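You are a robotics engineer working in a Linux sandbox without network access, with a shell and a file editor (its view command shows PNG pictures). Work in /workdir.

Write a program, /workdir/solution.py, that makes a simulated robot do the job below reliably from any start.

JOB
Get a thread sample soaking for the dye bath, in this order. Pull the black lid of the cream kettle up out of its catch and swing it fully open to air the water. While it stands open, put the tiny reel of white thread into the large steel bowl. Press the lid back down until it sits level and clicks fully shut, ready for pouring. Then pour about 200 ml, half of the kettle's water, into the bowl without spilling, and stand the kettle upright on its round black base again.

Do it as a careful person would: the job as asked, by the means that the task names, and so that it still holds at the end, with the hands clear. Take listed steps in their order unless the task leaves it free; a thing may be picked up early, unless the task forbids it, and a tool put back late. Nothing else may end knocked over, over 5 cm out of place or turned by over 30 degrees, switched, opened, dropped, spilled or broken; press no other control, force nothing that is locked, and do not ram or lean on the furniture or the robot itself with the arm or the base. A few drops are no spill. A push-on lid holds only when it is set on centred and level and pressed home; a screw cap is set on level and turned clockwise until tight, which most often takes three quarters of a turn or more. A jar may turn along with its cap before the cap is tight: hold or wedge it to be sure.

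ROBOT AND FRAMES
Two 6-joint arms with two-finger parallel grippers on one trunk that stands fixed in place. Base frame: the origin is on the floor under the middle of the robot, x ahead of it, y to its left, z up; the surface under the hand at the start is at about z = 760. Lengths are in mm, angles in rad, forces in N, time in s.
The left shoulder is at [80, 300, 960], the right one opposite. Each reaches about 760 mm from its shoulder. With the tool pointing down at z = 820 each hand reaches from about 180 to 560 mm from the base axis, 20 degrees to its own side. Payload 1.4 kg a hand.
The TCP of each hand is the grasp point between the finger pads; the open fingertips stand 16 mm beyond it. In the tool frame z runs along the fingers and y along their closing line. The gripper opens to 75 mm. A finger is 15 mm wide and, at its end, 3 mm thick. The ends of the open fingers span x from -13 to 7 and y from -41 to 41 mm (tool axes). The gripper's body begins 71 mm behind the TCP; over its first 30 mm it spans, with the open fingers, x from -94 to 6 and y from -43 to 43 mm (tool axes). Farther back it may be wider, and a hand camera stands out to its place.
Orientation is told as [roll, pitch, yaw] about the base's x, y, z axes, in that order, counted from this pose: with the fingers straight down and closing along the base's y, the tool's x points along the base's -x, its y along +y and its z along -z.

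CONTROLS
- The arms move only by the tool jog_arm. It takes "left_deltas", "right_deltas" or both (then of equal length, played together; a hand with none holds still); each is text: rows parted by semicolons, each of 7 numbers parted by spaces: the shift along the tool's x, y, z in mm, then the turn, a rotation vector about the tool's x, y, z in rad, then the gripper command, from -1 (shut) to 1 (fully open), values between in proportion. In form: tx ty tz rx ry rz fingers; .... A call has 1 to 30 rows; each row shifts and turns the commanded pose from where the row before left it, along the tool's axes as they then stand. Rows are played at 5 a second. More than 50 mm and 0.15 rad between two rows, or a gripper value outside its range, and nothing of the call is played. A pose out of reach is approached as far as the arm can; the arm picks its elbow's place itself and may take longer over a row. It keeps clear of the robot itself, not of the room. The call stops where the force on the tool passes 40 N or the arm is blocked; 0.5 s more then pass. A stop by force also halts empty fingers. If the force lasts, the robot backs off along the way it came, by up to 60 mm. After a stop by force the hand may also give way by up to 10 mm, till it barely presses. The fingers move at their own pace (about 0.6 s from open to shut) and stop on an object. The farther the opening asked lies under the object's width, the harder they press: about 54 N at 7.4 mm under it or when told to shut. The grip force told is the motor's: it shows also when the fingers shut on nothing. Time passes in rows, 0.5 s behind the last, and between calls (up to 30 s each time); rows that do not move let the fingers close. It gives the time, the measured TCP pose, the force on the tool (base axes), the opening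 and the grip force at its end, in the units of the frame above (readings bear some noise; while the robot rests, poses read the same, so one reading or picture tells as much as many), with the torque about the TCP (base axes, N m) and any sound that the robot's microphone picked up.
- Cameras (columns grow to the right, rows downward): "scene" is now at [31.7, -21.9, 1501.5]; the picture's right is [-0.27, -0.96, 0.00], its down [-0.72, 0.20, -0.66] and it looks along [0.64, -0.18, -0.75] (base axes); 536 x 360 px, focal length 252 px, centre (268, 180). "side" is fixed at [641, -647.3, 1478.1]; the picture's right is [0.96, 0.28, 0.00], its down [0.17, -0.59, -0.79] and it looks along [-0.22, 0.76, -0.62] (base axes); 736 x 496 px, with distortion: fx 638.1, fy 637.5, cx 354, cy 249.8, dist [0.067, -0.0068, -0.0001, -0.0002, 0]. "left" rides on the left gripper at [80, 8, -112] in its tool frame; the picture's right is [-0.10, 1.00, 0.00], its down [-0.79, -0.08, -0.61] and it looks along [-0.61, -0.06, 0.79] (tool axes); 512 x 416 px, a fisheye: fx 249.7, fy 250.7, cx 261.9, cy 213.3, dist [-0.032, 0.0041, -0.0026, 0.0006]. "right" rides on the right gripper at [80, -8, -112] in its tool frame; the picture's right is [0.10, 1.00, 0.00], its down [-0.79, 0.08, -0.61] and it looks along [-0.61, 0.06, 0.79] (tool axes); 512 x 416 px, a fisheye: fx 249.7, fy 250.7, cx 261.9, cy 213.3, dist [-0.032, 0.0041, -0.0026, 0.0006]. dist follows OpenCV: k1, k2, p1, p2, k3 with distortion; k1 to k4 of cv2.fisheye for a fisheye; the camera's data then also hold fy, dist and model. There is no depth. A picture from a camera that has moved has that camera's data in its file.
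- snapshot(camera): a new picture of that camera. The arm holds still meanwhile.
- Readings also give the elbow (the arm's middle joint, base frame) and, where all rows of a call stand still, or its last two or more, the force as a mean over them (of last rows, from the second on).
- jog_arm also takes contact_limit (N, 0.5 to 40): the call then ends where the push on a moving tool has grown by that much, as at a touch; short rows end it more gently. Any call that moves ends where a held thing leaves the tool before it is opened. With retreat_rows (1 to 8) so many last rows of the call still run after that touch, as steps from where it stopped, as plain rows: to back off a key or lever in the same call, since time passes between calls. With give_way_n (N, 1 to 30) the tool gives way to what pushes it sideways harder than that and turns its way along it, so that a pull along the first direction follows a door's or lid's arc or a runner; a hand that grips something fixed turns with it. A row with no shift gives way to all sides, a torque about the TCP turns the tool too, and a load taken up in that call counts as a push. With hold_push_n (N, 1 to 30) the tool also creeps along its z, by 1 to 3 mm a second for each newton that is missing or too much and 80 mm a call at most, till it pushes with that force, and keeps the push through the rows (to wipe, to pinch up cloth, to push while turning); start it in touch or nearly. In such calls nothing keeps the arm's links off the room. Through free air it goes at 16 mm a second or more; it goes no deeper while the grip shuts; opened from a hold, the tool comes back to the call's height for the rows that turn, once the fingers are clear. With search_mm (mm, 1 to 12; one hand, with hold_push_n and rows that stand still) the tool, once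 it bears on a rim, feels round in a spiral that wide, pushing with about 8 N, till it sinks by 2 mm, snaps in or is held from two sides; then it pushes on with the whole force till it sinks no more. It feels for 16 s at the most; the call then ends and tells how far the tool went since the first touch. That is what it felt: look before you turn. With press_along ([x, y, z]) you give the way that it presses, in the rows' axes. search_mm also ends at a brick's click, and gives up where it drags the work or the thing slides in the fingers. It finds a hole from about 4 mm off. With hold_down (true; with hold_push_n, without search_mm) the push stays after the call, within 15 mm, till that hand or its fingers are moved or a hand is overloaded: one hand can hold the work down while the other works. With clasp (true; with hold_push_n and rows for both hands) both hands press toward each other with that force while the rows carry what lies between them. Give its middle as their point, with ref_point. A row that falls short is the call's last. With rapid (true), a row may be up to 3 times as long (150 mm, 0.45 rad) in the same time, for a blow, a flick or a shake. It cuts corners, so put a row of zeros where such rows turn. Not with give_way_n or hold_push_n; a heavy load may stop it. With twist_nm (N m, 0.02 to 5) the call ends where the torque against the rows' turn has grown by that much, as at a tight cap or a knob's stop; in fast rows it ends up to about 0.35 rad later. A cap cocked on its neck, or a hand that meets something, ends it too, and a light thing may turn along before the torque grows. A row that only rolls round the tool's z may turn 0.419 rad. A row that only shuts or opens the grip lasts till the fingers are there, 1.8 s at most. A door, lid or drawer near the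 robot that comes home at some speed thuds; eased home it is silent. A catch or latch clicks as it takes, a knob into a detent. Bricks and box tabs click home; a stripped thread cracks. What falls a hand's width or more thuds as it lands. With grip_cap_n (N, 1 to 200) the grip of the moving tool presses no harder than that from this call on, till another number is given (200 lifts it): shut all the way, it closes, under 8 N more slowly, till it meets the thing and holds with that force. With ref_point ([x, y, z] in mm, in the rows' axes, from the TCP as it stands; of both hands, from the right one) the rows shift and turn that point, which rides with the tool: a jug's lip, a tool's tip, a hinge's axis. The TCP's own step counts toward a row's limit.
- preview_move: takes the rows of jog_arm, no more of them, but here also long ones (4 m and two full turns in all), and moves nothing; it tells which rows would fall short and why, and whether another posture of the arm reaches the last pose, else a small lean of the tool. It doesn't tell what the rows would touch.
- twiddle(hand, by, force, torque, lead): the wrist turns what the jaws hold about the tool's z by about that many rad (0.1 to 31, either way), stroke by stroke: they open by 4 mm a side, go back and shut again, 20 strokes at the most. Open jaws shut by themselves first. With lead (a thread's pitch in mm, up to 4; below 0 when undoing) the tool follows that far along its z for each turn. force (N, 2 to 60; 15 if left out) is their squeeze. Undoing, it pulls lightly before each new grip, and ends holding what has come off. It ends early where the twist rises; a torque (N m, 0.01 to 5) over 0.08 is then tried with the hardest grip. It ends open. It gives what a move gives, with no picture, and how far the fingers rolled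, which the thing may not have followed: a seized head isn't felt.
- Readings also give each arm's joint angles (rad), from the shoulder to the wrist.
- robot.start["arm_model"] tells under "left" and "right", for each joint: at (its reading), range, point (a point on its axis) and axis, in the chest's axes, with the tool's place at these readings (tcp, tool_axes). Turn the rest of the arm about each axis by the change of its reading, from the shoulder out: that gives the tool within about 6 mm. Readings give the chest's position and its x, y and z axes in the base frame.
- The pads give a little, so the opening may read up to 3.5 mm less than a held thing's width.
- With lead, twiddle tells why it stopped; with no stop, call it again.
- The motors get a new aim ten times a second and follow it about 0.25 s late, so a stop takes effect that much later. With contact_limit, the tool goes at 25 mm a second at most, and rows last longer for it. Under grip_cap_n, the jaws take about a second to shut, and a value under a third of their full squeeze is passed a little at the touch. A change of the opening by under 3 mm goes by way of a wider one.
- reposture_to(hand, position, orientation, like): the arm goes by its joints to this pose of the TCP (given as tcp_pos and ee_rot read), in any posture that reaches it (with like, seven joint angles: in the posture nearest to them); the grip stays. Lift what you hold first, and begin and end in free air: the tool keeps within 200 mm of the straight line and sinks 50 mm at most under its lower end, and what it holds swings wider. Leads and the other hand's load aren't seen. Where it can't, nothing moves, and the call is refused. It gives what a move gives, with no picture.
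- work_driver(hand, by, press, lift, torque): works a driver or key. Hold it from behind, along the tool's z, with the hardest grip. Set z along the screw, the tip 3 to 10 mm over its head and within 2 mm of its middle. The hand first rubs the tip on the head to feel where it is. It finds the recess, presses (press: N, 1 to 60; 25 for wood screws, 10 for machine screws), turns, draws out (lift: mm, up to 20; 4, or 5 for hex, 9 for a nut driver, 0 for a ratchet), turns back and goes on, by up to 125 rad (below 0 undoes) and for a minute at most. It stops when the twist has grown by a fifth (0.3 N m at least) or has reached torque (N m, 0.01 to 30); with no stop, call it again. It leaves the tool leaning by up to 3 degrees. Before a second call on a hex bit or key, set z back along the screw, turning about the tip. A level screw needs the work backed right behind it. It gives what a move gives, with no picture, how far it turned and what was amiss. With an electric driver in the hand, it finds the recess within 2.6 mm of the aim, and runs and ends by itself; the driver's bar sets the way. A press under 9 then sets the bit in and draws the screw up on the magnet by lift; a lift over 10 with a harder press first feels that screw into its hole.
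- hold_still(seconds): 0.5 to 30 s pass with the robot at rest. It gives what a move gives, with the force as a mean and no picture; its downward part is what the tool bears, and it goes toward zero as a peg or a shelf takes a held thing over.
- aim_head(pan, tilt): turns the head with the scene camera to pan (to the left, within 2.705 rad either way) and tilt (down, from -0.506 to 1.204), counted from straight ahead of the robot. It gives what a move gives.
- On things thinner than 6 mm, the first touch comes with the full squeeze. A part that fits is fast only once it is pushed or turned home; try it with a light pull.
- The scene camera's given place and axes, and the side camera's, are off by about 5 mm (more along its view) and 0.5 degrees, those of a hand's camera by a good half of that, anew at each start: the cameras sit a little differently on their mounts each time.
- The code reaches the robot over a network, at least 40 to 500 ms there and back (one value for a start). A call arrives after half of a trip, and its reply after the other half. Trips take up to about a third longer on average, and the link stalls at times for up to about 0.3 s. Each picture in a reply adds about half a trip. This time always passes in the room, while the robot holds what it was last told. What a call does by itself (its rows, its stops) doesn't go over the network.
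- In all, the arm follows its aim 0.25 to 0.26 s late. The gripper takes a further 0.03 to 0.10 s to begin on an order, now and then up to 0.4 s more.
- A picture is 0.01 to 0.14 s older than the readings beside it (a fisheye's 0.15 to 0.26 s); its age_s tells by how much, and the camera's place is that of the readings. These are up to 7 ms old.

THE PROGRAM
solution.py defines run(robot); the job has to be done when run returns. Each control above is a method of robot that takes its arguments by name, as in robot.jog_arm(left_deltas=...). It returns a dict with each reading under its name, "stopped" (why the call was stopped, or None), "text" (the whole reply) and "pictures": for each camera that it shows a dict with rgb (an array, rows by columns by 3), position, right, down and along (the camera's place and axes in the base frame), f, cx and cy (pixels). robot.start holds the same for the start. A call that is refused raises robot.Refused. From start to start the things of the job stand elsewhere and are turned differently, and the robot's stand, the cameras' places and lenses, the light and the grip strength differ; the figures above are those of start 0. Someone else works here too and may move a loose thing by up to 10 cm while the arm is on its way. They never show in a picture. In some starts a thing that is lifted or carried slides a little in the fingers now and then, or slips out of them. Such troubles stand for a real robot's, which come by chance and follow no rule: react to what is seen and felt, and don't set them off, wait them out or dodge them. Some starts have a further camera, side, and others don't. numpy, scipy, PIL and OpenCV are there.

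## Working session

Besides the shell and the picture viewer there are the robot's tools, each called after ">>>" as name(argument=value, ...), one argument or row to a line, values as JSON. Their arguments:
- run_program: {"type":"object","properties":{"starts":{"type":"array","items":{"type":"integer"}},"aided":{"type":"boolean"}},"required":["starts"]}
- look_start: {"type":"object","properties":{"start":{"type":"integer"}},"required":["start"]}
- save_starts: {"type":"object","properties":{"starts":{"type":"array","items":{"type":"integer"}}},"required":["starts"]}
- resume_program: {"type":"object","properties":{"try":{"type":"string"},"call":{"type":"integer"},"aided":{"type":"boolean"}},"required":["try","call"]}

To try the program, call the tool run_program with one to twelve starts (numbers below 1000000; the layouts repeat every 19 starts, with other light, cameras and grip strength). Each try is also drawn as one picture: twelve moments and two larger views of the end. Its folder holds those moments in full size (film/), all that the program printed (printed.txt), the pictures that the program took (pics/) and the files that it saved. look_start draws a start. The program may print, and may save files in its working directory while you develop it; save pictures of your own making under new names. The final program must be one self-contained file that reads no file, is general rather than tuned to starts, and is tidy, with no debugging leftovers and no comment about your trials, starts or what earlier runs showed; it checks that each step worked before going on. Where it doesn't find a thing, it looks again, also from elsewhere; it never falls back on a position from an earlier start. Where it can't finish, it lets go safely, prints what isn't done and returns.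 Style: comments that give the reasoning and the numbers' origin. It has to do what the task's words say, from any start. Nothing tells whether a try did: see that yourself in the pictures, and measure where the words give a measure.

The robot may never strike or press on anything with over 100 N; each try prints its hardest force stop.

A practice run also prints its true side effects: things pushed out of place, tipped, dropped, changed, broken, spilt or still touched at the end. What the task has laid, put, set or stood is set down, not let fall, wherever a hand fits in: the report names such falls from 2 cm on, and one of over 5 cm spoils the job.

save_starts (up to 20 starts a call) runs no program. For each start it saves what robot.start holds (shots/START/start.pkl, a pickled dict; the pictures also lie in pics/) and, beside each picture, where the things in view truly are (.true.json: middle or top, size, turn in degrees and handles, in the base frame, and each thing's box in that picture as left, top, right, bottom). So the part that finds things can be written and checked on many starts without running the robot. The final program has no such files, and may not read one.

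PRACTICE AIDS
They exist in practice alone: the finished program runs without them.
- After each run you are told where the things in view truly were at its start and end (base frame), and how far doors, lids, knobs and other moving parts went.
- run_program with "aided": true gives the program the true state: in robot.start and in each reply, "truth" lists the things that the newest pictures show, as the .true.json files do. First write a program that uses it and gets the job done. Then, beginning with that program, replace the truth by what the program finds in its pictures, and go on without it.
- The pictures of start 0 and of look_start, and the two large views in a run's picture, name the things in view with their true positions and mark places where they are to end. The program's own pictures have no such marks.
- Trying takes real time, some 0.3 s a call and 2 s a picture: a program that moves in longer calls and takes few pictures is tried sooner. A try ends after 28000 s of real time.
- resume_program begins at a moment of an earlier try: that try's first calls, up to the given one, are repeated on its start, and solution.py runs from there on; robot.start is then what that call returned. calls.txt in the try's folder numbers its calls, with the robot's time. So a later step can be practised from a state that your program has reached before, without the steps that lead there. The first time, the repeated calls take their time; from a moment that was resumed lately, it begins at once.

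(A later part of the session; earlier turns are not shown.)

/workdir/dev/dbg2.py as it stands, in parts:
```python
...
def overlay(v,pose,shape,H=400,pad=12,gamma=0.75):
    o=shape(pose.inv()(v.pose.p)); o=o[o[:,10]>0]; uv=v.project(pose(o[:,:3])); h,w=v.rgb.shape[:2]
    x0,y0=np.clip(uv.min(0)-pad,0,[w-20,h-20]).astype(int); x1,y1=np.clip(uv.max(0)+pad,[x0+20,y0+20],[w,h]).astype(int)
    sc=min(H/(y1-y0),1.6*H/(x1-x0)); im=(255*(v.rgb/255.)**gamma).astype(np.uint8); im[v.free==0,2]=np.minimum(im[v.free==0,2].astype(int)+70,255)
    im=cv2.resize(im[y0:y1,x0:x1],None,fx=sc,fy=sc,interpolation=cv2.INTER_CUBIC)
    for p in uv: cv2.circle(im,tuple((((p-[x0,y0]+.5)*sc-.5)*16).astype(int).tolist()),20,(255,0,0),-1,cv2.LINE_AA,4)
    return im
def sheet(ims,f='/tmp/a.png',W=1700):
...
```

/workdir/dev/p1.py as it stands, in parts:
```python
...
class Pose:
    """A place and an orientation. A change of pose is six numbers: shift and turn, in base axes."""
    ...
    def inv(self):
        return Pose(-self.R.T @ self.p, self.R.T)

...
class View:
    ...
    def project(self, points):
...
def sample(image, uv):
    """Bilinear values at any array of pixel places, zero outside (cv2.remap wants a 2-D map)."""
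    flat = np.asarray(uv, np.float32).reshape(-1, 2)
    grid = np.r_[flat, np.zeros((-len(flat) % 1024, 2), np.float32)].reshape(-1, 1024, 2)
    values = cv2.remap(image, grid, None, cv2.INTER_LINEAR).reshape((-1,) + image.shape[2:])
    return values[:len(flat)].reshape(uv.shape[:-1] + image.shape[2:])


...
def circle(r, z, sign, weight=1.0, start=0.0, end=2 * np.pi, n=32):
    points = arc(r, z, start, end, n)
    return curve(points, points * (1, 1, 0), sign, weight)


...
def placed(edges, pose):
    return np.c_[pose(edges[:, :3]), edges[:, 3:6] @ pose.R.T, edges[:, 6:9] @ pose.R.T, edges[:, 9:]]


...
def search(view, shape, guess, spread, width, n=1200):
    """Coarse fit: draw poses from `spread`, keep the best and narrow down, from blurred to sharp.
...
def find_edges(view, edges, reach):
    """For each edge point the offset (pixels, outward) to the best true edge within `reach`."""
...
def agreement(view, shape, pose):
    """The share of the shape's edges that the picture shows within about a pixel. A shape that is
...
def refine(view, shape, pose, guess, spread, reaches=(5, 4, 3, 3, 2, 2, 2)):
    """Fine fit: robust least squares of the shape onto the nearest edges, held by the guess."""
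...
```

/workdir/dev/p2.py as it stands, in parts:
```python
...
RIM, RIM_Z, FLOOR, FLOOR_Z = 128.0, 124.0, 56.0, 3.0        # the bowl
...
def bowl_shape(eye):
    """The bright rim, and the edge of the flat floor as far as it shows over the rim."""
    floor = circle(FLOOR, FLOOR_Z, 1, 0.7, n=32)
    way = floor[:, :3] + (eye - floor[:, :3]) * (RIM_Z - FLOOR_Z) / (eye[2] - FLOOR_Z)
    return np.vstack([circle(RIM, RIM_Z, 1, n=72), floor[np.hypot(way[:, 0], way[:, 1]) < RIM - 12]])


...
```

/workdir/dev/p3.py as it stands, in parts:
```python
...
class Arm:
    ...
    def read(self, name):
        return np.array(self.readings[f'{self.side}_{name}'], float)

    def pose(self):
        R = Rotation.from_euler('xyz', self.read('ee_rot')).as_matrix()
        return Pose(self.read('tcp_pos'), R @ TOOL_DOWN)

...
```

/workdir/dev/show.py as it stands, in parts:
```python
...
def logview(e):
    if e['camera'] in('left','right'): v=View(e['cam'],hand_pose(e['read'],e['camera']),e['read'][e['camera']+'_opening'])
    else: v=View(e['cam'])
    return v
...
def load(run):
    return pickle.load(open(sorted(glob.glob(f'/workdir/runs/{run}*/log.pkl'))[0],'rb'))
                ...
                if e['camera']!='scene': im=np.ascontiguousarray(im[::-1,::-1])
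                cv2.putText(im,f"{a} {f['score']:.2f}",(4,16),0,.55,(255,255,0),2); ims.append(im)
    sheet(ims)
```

```bash
cd /workdir/dev; cat > t17.py <<'E'
from show import *
ims=[]
for run,n in (('021_start3',33),('020_start0',42),('021_start17',29)):
    e={e['n']:e for e in load(run)}[n]; v=logview(e)
    F=e['fits']; print([round(f['score'],2) for f in F])
    st=max(F[0::5],key=lambda f:f['score']); ly=max([f for i,f in enumerate(F) if i%5],key=lambda f:f['score'])
    for f in (st,ly):
        im=overlay(v,Pose(*f['pose']),reel_shape,300,pad=14); cv2.putText(im,f"{f['score']:.2f}",(4,16),0,.55,(255,255,0),2); ims.append(im)
sheet(ims)
E
python t17.py
```

```text
Traceback (most recent call last):
  File "/workdir/dev/t17.py", line 1, in <module>
    from show import *
  File "/workdir/dev/show.py", line 5, in <module>
    from dbg2 import *
  File "/workdir/dev/dbg2.py", line 3, in <module>
    View,Pose,turn=M.View,M.Pose,M.turn
                   ^^^^^^
AttributeError: module '__main__' has no attribute 'View'
```

View /tmp/a.png

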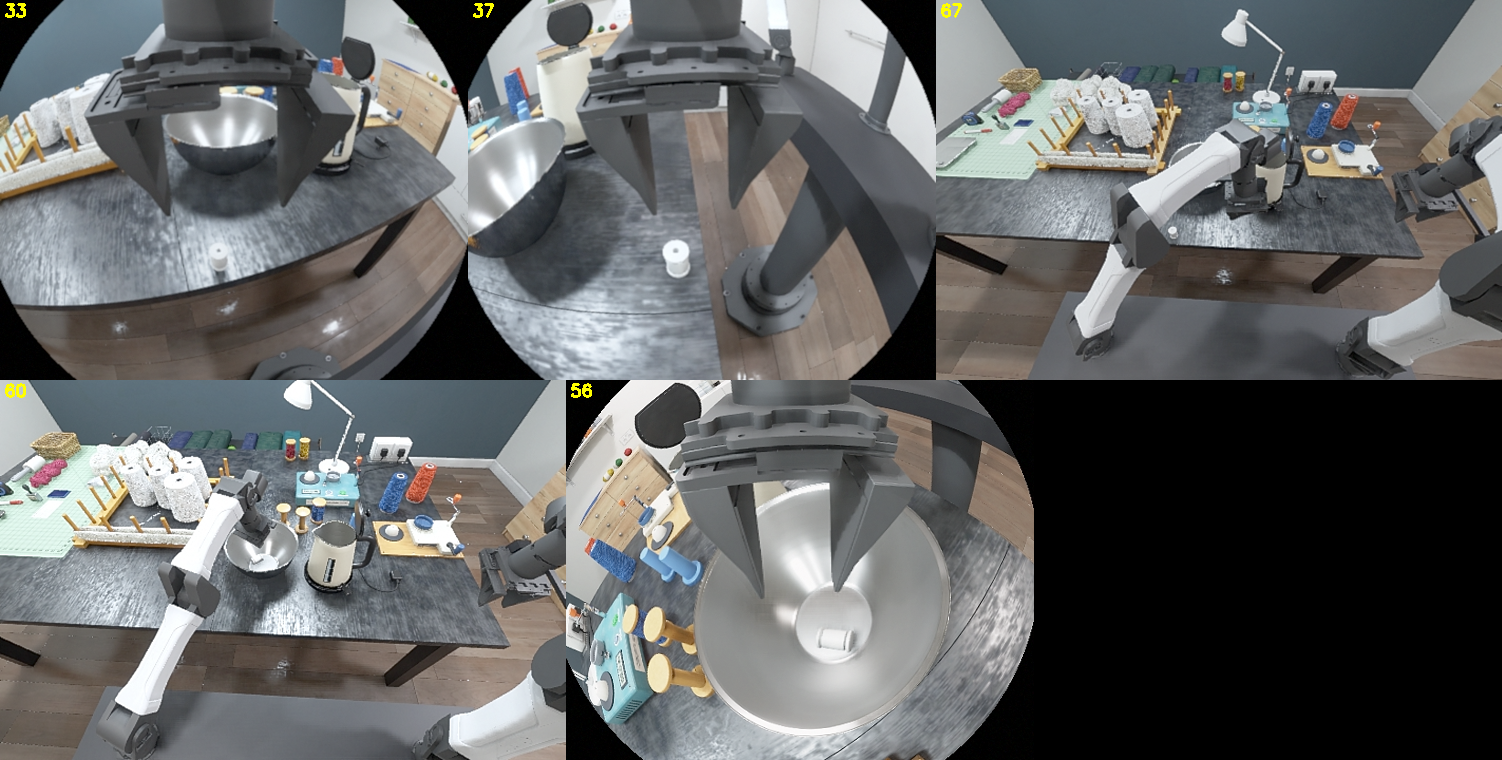

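```bash
cd /workdir/dev; sed -i "1s/.*/exec(open('show.py').read().split(\"if __name__\")[0])/" t17.py; python t17.py
```

```text
[np.float64(0.36), np.float64(0.49), np.float64(0.49), np.float64(0.7), np.float64(0.47), np.float64(0.47), np.float64(0.51), np.float64(0.56), np.float64(0.59), np.float64(0.47), np.float64(0.51), np.float64(0.5), np.float64(0.49), np.float64(0.69), np.float64(0.68)]
[np.float64(0.33), np.float64(0.43), np.float64(0.43), np.float64(0.42), np.float64(0.43), np.float64(0.46), np.float64(0.5), np.float64(0.44), np.float64(0.55), np.float64(0.41), np.float64(0.76), np.float64(0.43), np.float64(0.33), np.float64(0.44), np.float64(0.36)]
[np.float64(0.78), np.float64(0.56), np.float64(0.54), np.float64(0.42), np.float64(0.57), np.float64(0.75), np.float64(0.6), np.float64(0.53), np.float64(0.59), np.float64(0.54), np.float64(0.77), np.float64(0.54), np.float64(0.53), np.float64(0.55), np.float64(0.58)]
```

View /tmp/a.png

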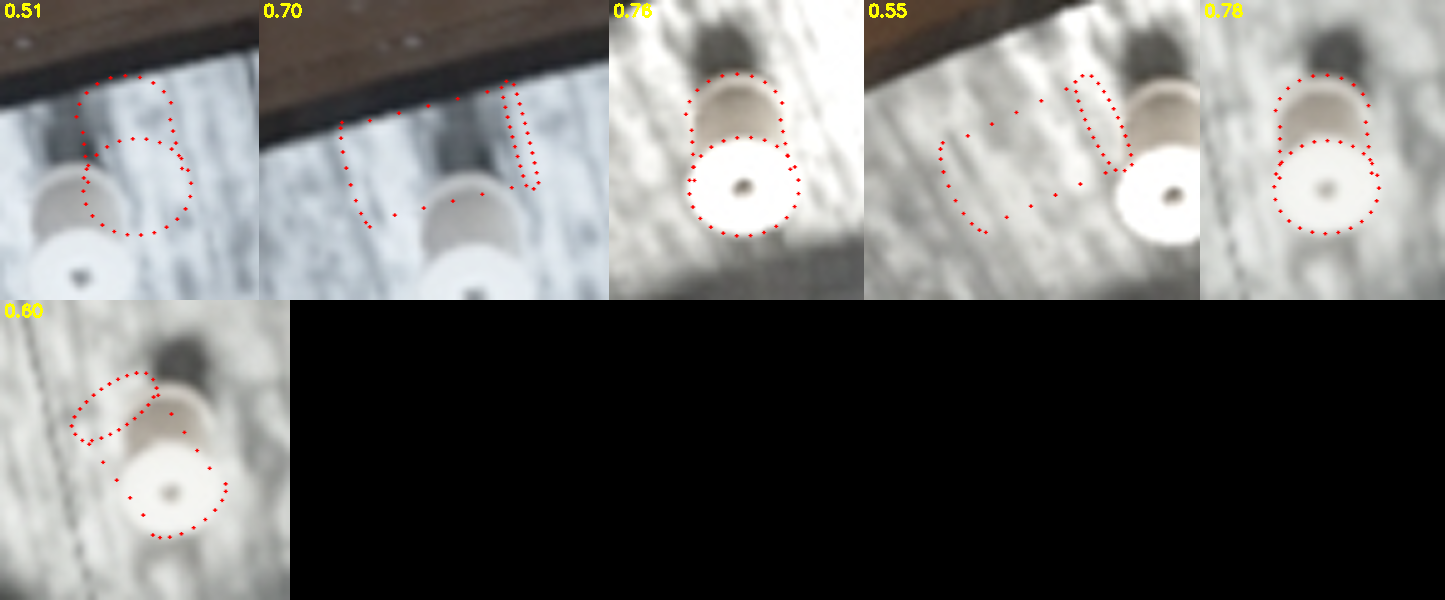

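```bash
cd /workdir/dev; grep watch ../runs/021_start1/notes.txt | sed -n '1p;17p;$p' | cut -c1-60; grep -h -E 'fit #[0-9]+ reel_shape' ../runs/021_start*/notes.txt | awk '{c[$2]++; if($4>m[$2])m[$2]=$4; if(p!=$2){if(p!="")printf "%s(%d):%s ",p,c[p],m[p]; delete c[p]; delete m[p]}; p=$2}'; python - <<'E'
import pickle
L=pickle.load(open('/workdir/runs/021_start1/log.pkl','rb')); print([e['n'] for e in L])
E
```

```text
#94 t=153 watch 0.82 true [611.2 -87.8 776. ] tilt 0.02 lean
#127 t=191 watch 0.71 true [661.2 -65.4 969.2] tilt 82.87 le
#157 t=217 watch 0.84 true [612.9 -90.1 776.1] tilt -0.05 le
#29(15):0.92 #33(1):0.94 #36(1):0.88 #30(15):0.9 #33(1):0.92 #36(1):0.91 #29(15):0.78 #33(1):0.92 #35(1):0.89 #31(15):0.84 #34(1):0.82 #37(1):0.94 #33(15):0.7 #37(1):0.42 #45(15):0.66 #48(1):0.39 #56(15):0.64 #58(15):0.66 #63(1):0.27 #27(15):0.83 #30(1):0.85 [6, 9, 12, 21, 25, 27, 29, 33, 36, 44, 47, 56, 60, 63, 66, 76, 80, 84, 86, 89, 94, 97, 99, 101, 103, 105, 107, 109, 111, 113, 115, 117, 119, 121, 123, 125, 127, 129, 131, 133, 135, 137, 139, 141, 143, 145, 147, 149, 151, 153, 155, 157]
```

```bash
cd /workdir/dev; ./show.py 021_start1 94 121 127 157 --full --raw --H=560
```

```text
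(no output)
```

View /tmp/a.png

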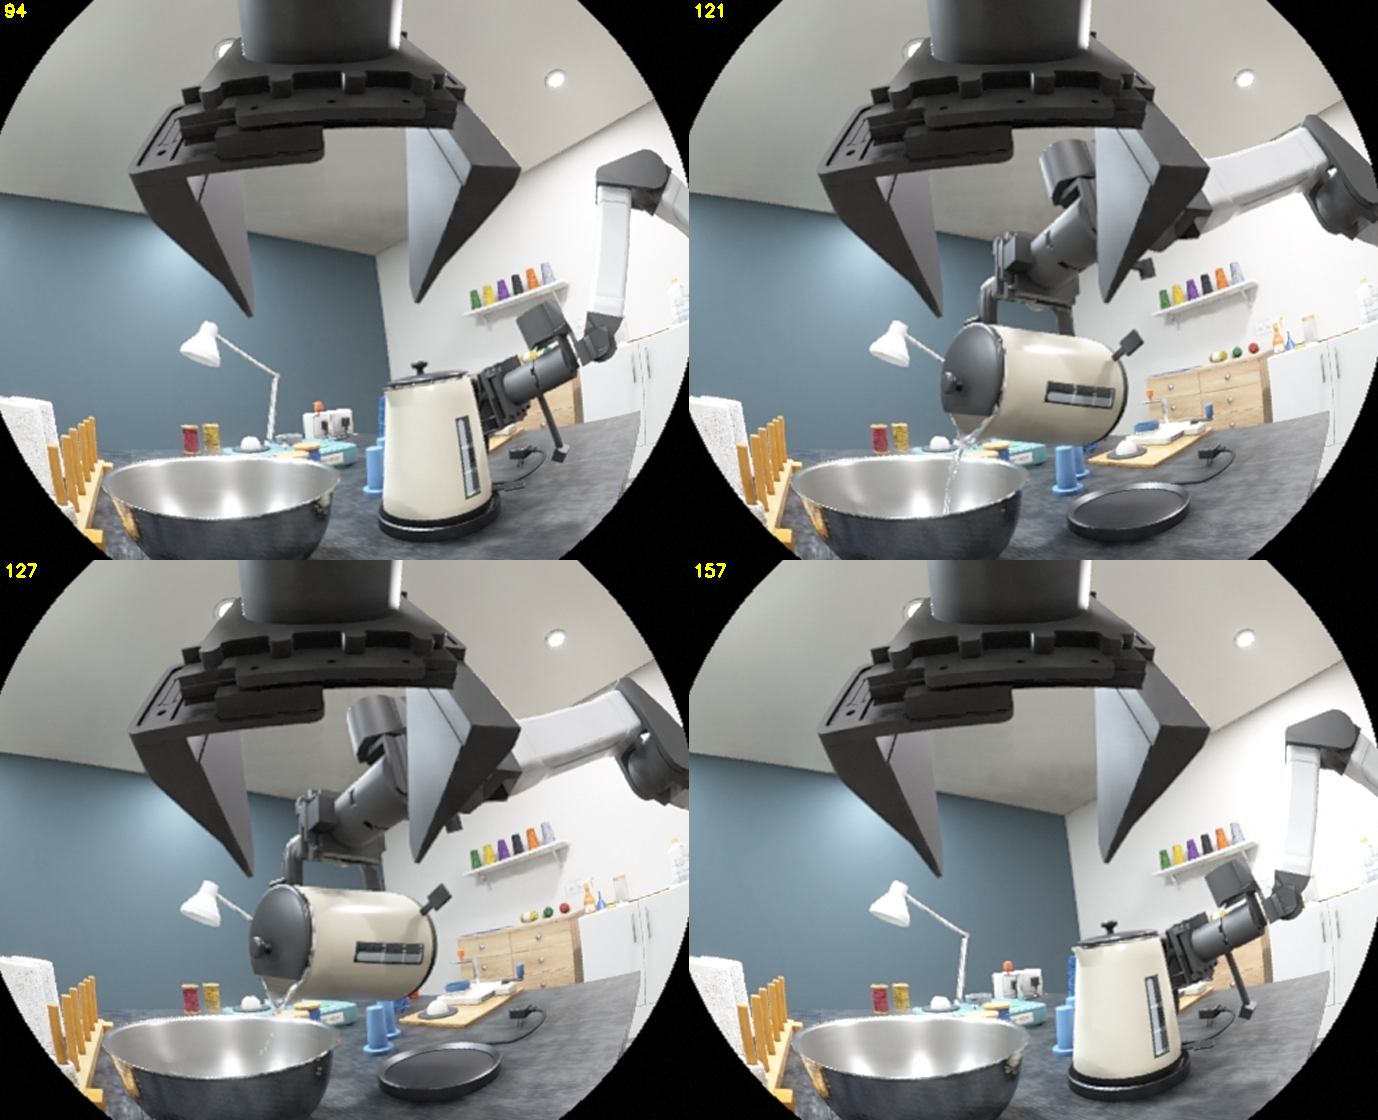

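```bash
cd /workdir/dev; cat > t18.py <<'E'
exec(open('show.py').read().split("if __name__")[0])
ims=[]
for d in sorted(glob.glob('/workdir/runs/02[01]*')):
    L=pickle.load(open(d+'/log.pkl','rb')); out=[]
    for e in L:
        F=[f for f in e['fits'] if f['name']=='bowl_shape']
        if e['camera']=='left' and len(F)==1 and abs(e['read']['left_ee_rot'][2])>1.2:
            v=logview(e); b=Pose(*F[0]['pose'])
            g=np.arange(-80,81,1.0); P=np.stack(np.meshgrid(g,g,[FLOOR_Z]),-1)[:,:,0]; uv=v.project(b(P)); r=np.hypot(P[...,0],P[...,1])
            im=sample(v.rgb,uv); grey=im.mean(2); fr=sample(v.free,uv)>.9
            m=(r<47)&fr
            dog=cv2.GaussianBlur(grey,(0,0),1.5)-cv2.GaussianBlur(grey,(0,0),4)
            out.append(f"{e['n']}: s{F[0]['score']:.2f} med{np.median(grey[m]):.0f} p2 {np.percentile(grey[m],2):.0f} dog {np.percentile(dog[m],2):.1f}")
            im=np.ascontiguousarray((im*(0.6+0.4*fr[...,None])).astype(np.uint8)); cv2.circle(im,(80,80),47,(255,0,0),1); ims.append(im)
    print(d[-8:],' | '.join(out))
sheet(ims)
E
python t18.py
```

```text
0_start0 54: s0.69 med252 p2 214 dog -5.0 | 57: s0.64 med245 p2 187 dog -6.1 | 66: s0.68 med245 p2 162 dog -23.4
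1_start1 44: s0.69 med250 p2 217 dog -5.2 | 47: s0.76 med223 p2 179 dog -8.0 | 56: s0.68 med238 p2 156 dog -16.8
_start16 43: s0.73 med230 p2 187 dog -6.5 | 47: s0.63 med185 p2 136 dog -6.1 | 56: s0.72 med186 p2 136 dog -21.0
_start17 42: s0.66 med203 p2 157 dog -7.2 | 44: s0.47 med190 p2 131 dog -8.0 | 51: s0.61 med177 p2 113 dog -19.1
1_start2 45: s0.71 med239 p2 199 dog -6.9 | 48: s0.73 med200 p2 158 dog -9.0 | 57: s0.76 med211 p2 113 dog -28.5
1_start3 
1_start5 40: s0.65 med255 p2 234 dog -3.4 | 42: s0.63 med234 p2 185 dog -6.1 | 51: s0.67 med233 p2 148 dog -21.3
```

View /tmp/a.png

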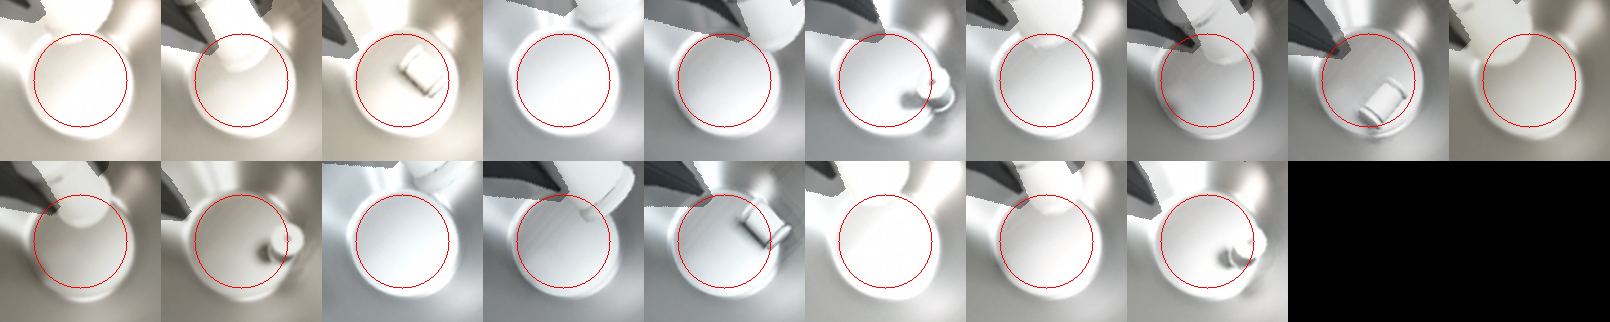

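```bash
cd /workdir/dev; cat > t19.py <<'E'
exec(open('show.py').read().split("if __name__")[0])
ims=[]
for run,n in (('021_start17',44),('021_start16',47),('020_start0',57)):
    e={e['n']:e for e in load(run)}[n]; v=logview(e); f=e['fits'][0]; P=Pose(*f['pose'])
    ed=placed(bowl_shape(P.inv()(v.pose.p)),P); uv,nn,off,st,seen=find_edges(v,ed,2)
    im=np.ascontiguousarray(cv2.resize(v.rgb.astype(np.uint8),None,fx=1.6,fy=1.6,interpolation=cv2.INTER_CUBIC))
    for p,o,s,sn in zip(uv,off,st,seen):
        h=min(2*s,1)*np.exp(-.4*o*o)
        if sn: cv2.circle(im,tuple(((p+.5)*1.6).astype(int).tolist()),2,(0,200,0) if h>.5 else (255,0,0),-1)
    ims.append(im[30:560,130:680])
sheet(ims)
E
python t19.py
```

```text
(no output)
```

View /tmp/a.png

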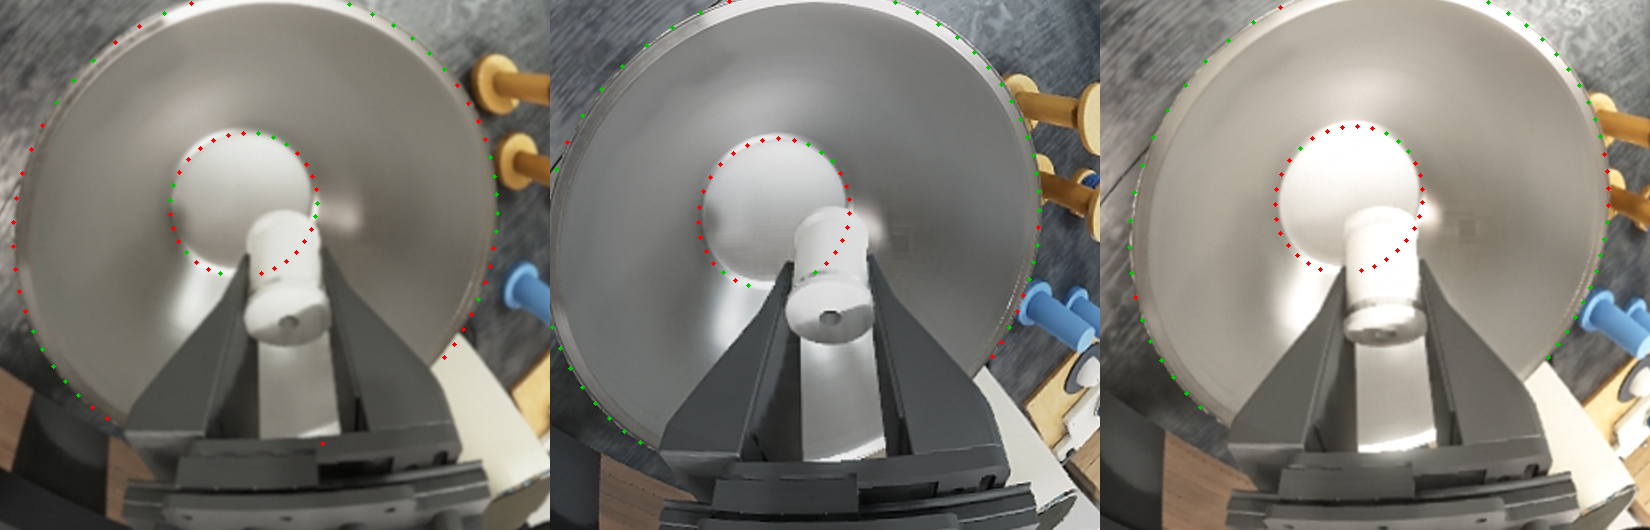

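```bash
cd /workdir/dev; cat > t20.py <<'E'
exec(open('show.py').read().split("if __name__")[0])
S={'head':[],'above':[],'watch':[]}
for d in sorted(glob.glob('/workdir/runs/02[01]*')):
    for e in pickle.load(open(d+'/log.pkl','rb')):
        F=[f for f in e['fits'] if f['name']=='bowl_shape']
        if not F: continue
        f=max(F,key=lambda f:f['score'])
        k='head' if e['camera']=='scene' else 'above' if abs(e['read']['left_ee_rot'][2])>1.2 else 'watch'
        if k=='head' and (e['n']>30 or f['score']<.7): continue
        v=logview(e); v.pose=Pose(*f['view']); S[k].append((v,f))
def mk(fr,fz,sg):
    def sh(eye):
        floor = circle(fr, fz, 1, 0.7, n=32)
        way = floor[:, :3] + (eye - floor[:, :3]) * (RIM_Z - fz) / (eye[2] - fz)
        return np.vstack([circle(RIM, RIM_Z, sg, n=72), floor[np.hypot(way[:, 0], way[:, 1]) < RIM - 12]])
    return sh
for fr,fz,sg in ((56,3,1),(57.5,3,1),(59,3,1),(57.5,3,0),(59,3,0),(58,5,0),(60,5,0)):
    sh=mk(fr,fz,sg); o=[]
    for k,L in S.items():
        sc=[agreement(v,sh,refine(v,sh,Pose(*f['pose']),Pose(*f['guess']),f['spread'])) for v,f in L]
        o.append(f"{k} {np.min(sc):.2f}/{np.mean(sc):.2f}")
    print(fr,fz,sg,o)
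E
python t20.py
```

```text
56 3 1 ['head 0.81/0.88', 'above 0.35/0.63', 'watch 0.64/0.73']
57.5 3 1 ['head 0.83/0.89', 'above 0.35/0.62', 'watch 0.64/0.73']
59 3 1 ['head 0.84/0.88', 'above 0.35/0.63', 'watch 0.64/0.73']
57.5 3 0 ['head 0.88/0.91', 'above 0.36/0.65', 'watch 0.73/0.81']
59 3 0 ['head 0.88/0.91', 'above 0.36/0.67', 'watch 0.73/0.81']
58 5 0 ['head 0.88/0.91', 'above 0.36/0.67', 'watch 0.73/0.81']
60 5 0 ['head 0.86/0.90', 'above 0.36/0.64', 'watch 0.73/0.81']
```

```bash
cd /workdir/dev; cat > t21.py <<'E'
exec(open('show.py').read().split("if __name__")[0])
import re
for d in sorted(glob.glob('/workdir/runs/%s*'%sys.argv[1])):
    L=pickle.load(open(d+'/log.pkl','rb')); N=open(d+'/notes.txt').read()
    tb=[t['centre'] for e in L for t in (e['truth'] or []) if t['name']=='kettle base']
    for e in L:
        for f in e['fits']:
            if f['name']=='base_shape':
                W=[l for l in N.split('\n') if 'watch' in l and e['n']+4<int(l.split()[0][1:])<e['n']+15]
                ft=np.mean([[float(x) for x in re.search(r'fit-true \[(.*?)\]',l).group(1).split()] for l in W],0)
                last=[float(x) for x in re.search(r'true \[(.*?)\]',W[-1]).group(1).split()]
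                t=np.r_[tb[-1][:2],760]
                print(d[-8:],round(f['score'],2),'basefit bias',(f['pose'][0]-t-ft).round(1),'guess bias',(f['guess'][0]-t-ft).round(1),'end',(np.array(last)-t).round(1))
E
python t21.py '02[01]'
```

```text
Traceback (most recent call last):
  File "/workdir/dev/t21.py", line 5, in <module>
    tb=[t['centre'] for e in L for t in (e['truth'] or []) if t['name']=='kettle base']
        ~^^^^^^^^^^
KeyError: 'centre'
```

```bash
cd /workdir/dev; sed -i "s/tb=\[t\['centre'\]/tb=[t.get('centre',t.get('top'))/" t21.py; python t21.py '02[01]' 2>&1 | tail -9;  python - <<'E'
import pickle
L=pickle.load(open('/workdir/runs/021_start1/log.pkl','rb')); print([t for e in L for t in e['truth'] if t['name']=='kettle base'][-1])
E
```

```text
0_start0 0.9 basefit bias [ 0.3 -0.5 -0.1] guess bias [-0.1 -3.8 -0.1] end [ 2.1 -3.1 17.6]
1_start1 0.89 basefit bias [ 0.6 -0.  -0.1] guess bias [ 2.9  2.4 -0.2] end [ 2.9 -0.1 16.1]
_start16 0.88 basefit bias [ 2.3 -0.1 -0.4] guess bias [ 3.8 -0.1  2. ] end [ 2.6 -1.6 16.1]
_start17 0.79 basefit bias [ 2.9 -1.3 -2.2] guess bias [ 4.3  0.2 -2.8] end [ 8.   0.4 17.7]
_start17 0.82 basefit bias [ 3.2 -2.3 -2.1] guess bias [ 7.8 -0.7 -2. ] end [10.4  0.2 17.8]
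1_start2 0.91 basefit bias [-0.2  0.6  0.2] guess bias [ 0.6 -1.6 -0.5] end [-1.1 -3.  16.1]
1_start5 0.87 basefit bias [ 1.4 -1.3 -0. ] guess bias [ 3.4 -3.3  0. ] end [ 1.2 -4.4 16.1]
{'name': 'kettle base', 'centre': [610.0, -90.0, 771.0], 'size': [179.0, 179.0, 23.0], 'yaw': -90.0, 'tilt': 0, 'foot_top_z': [760.0, 783.0]}
```

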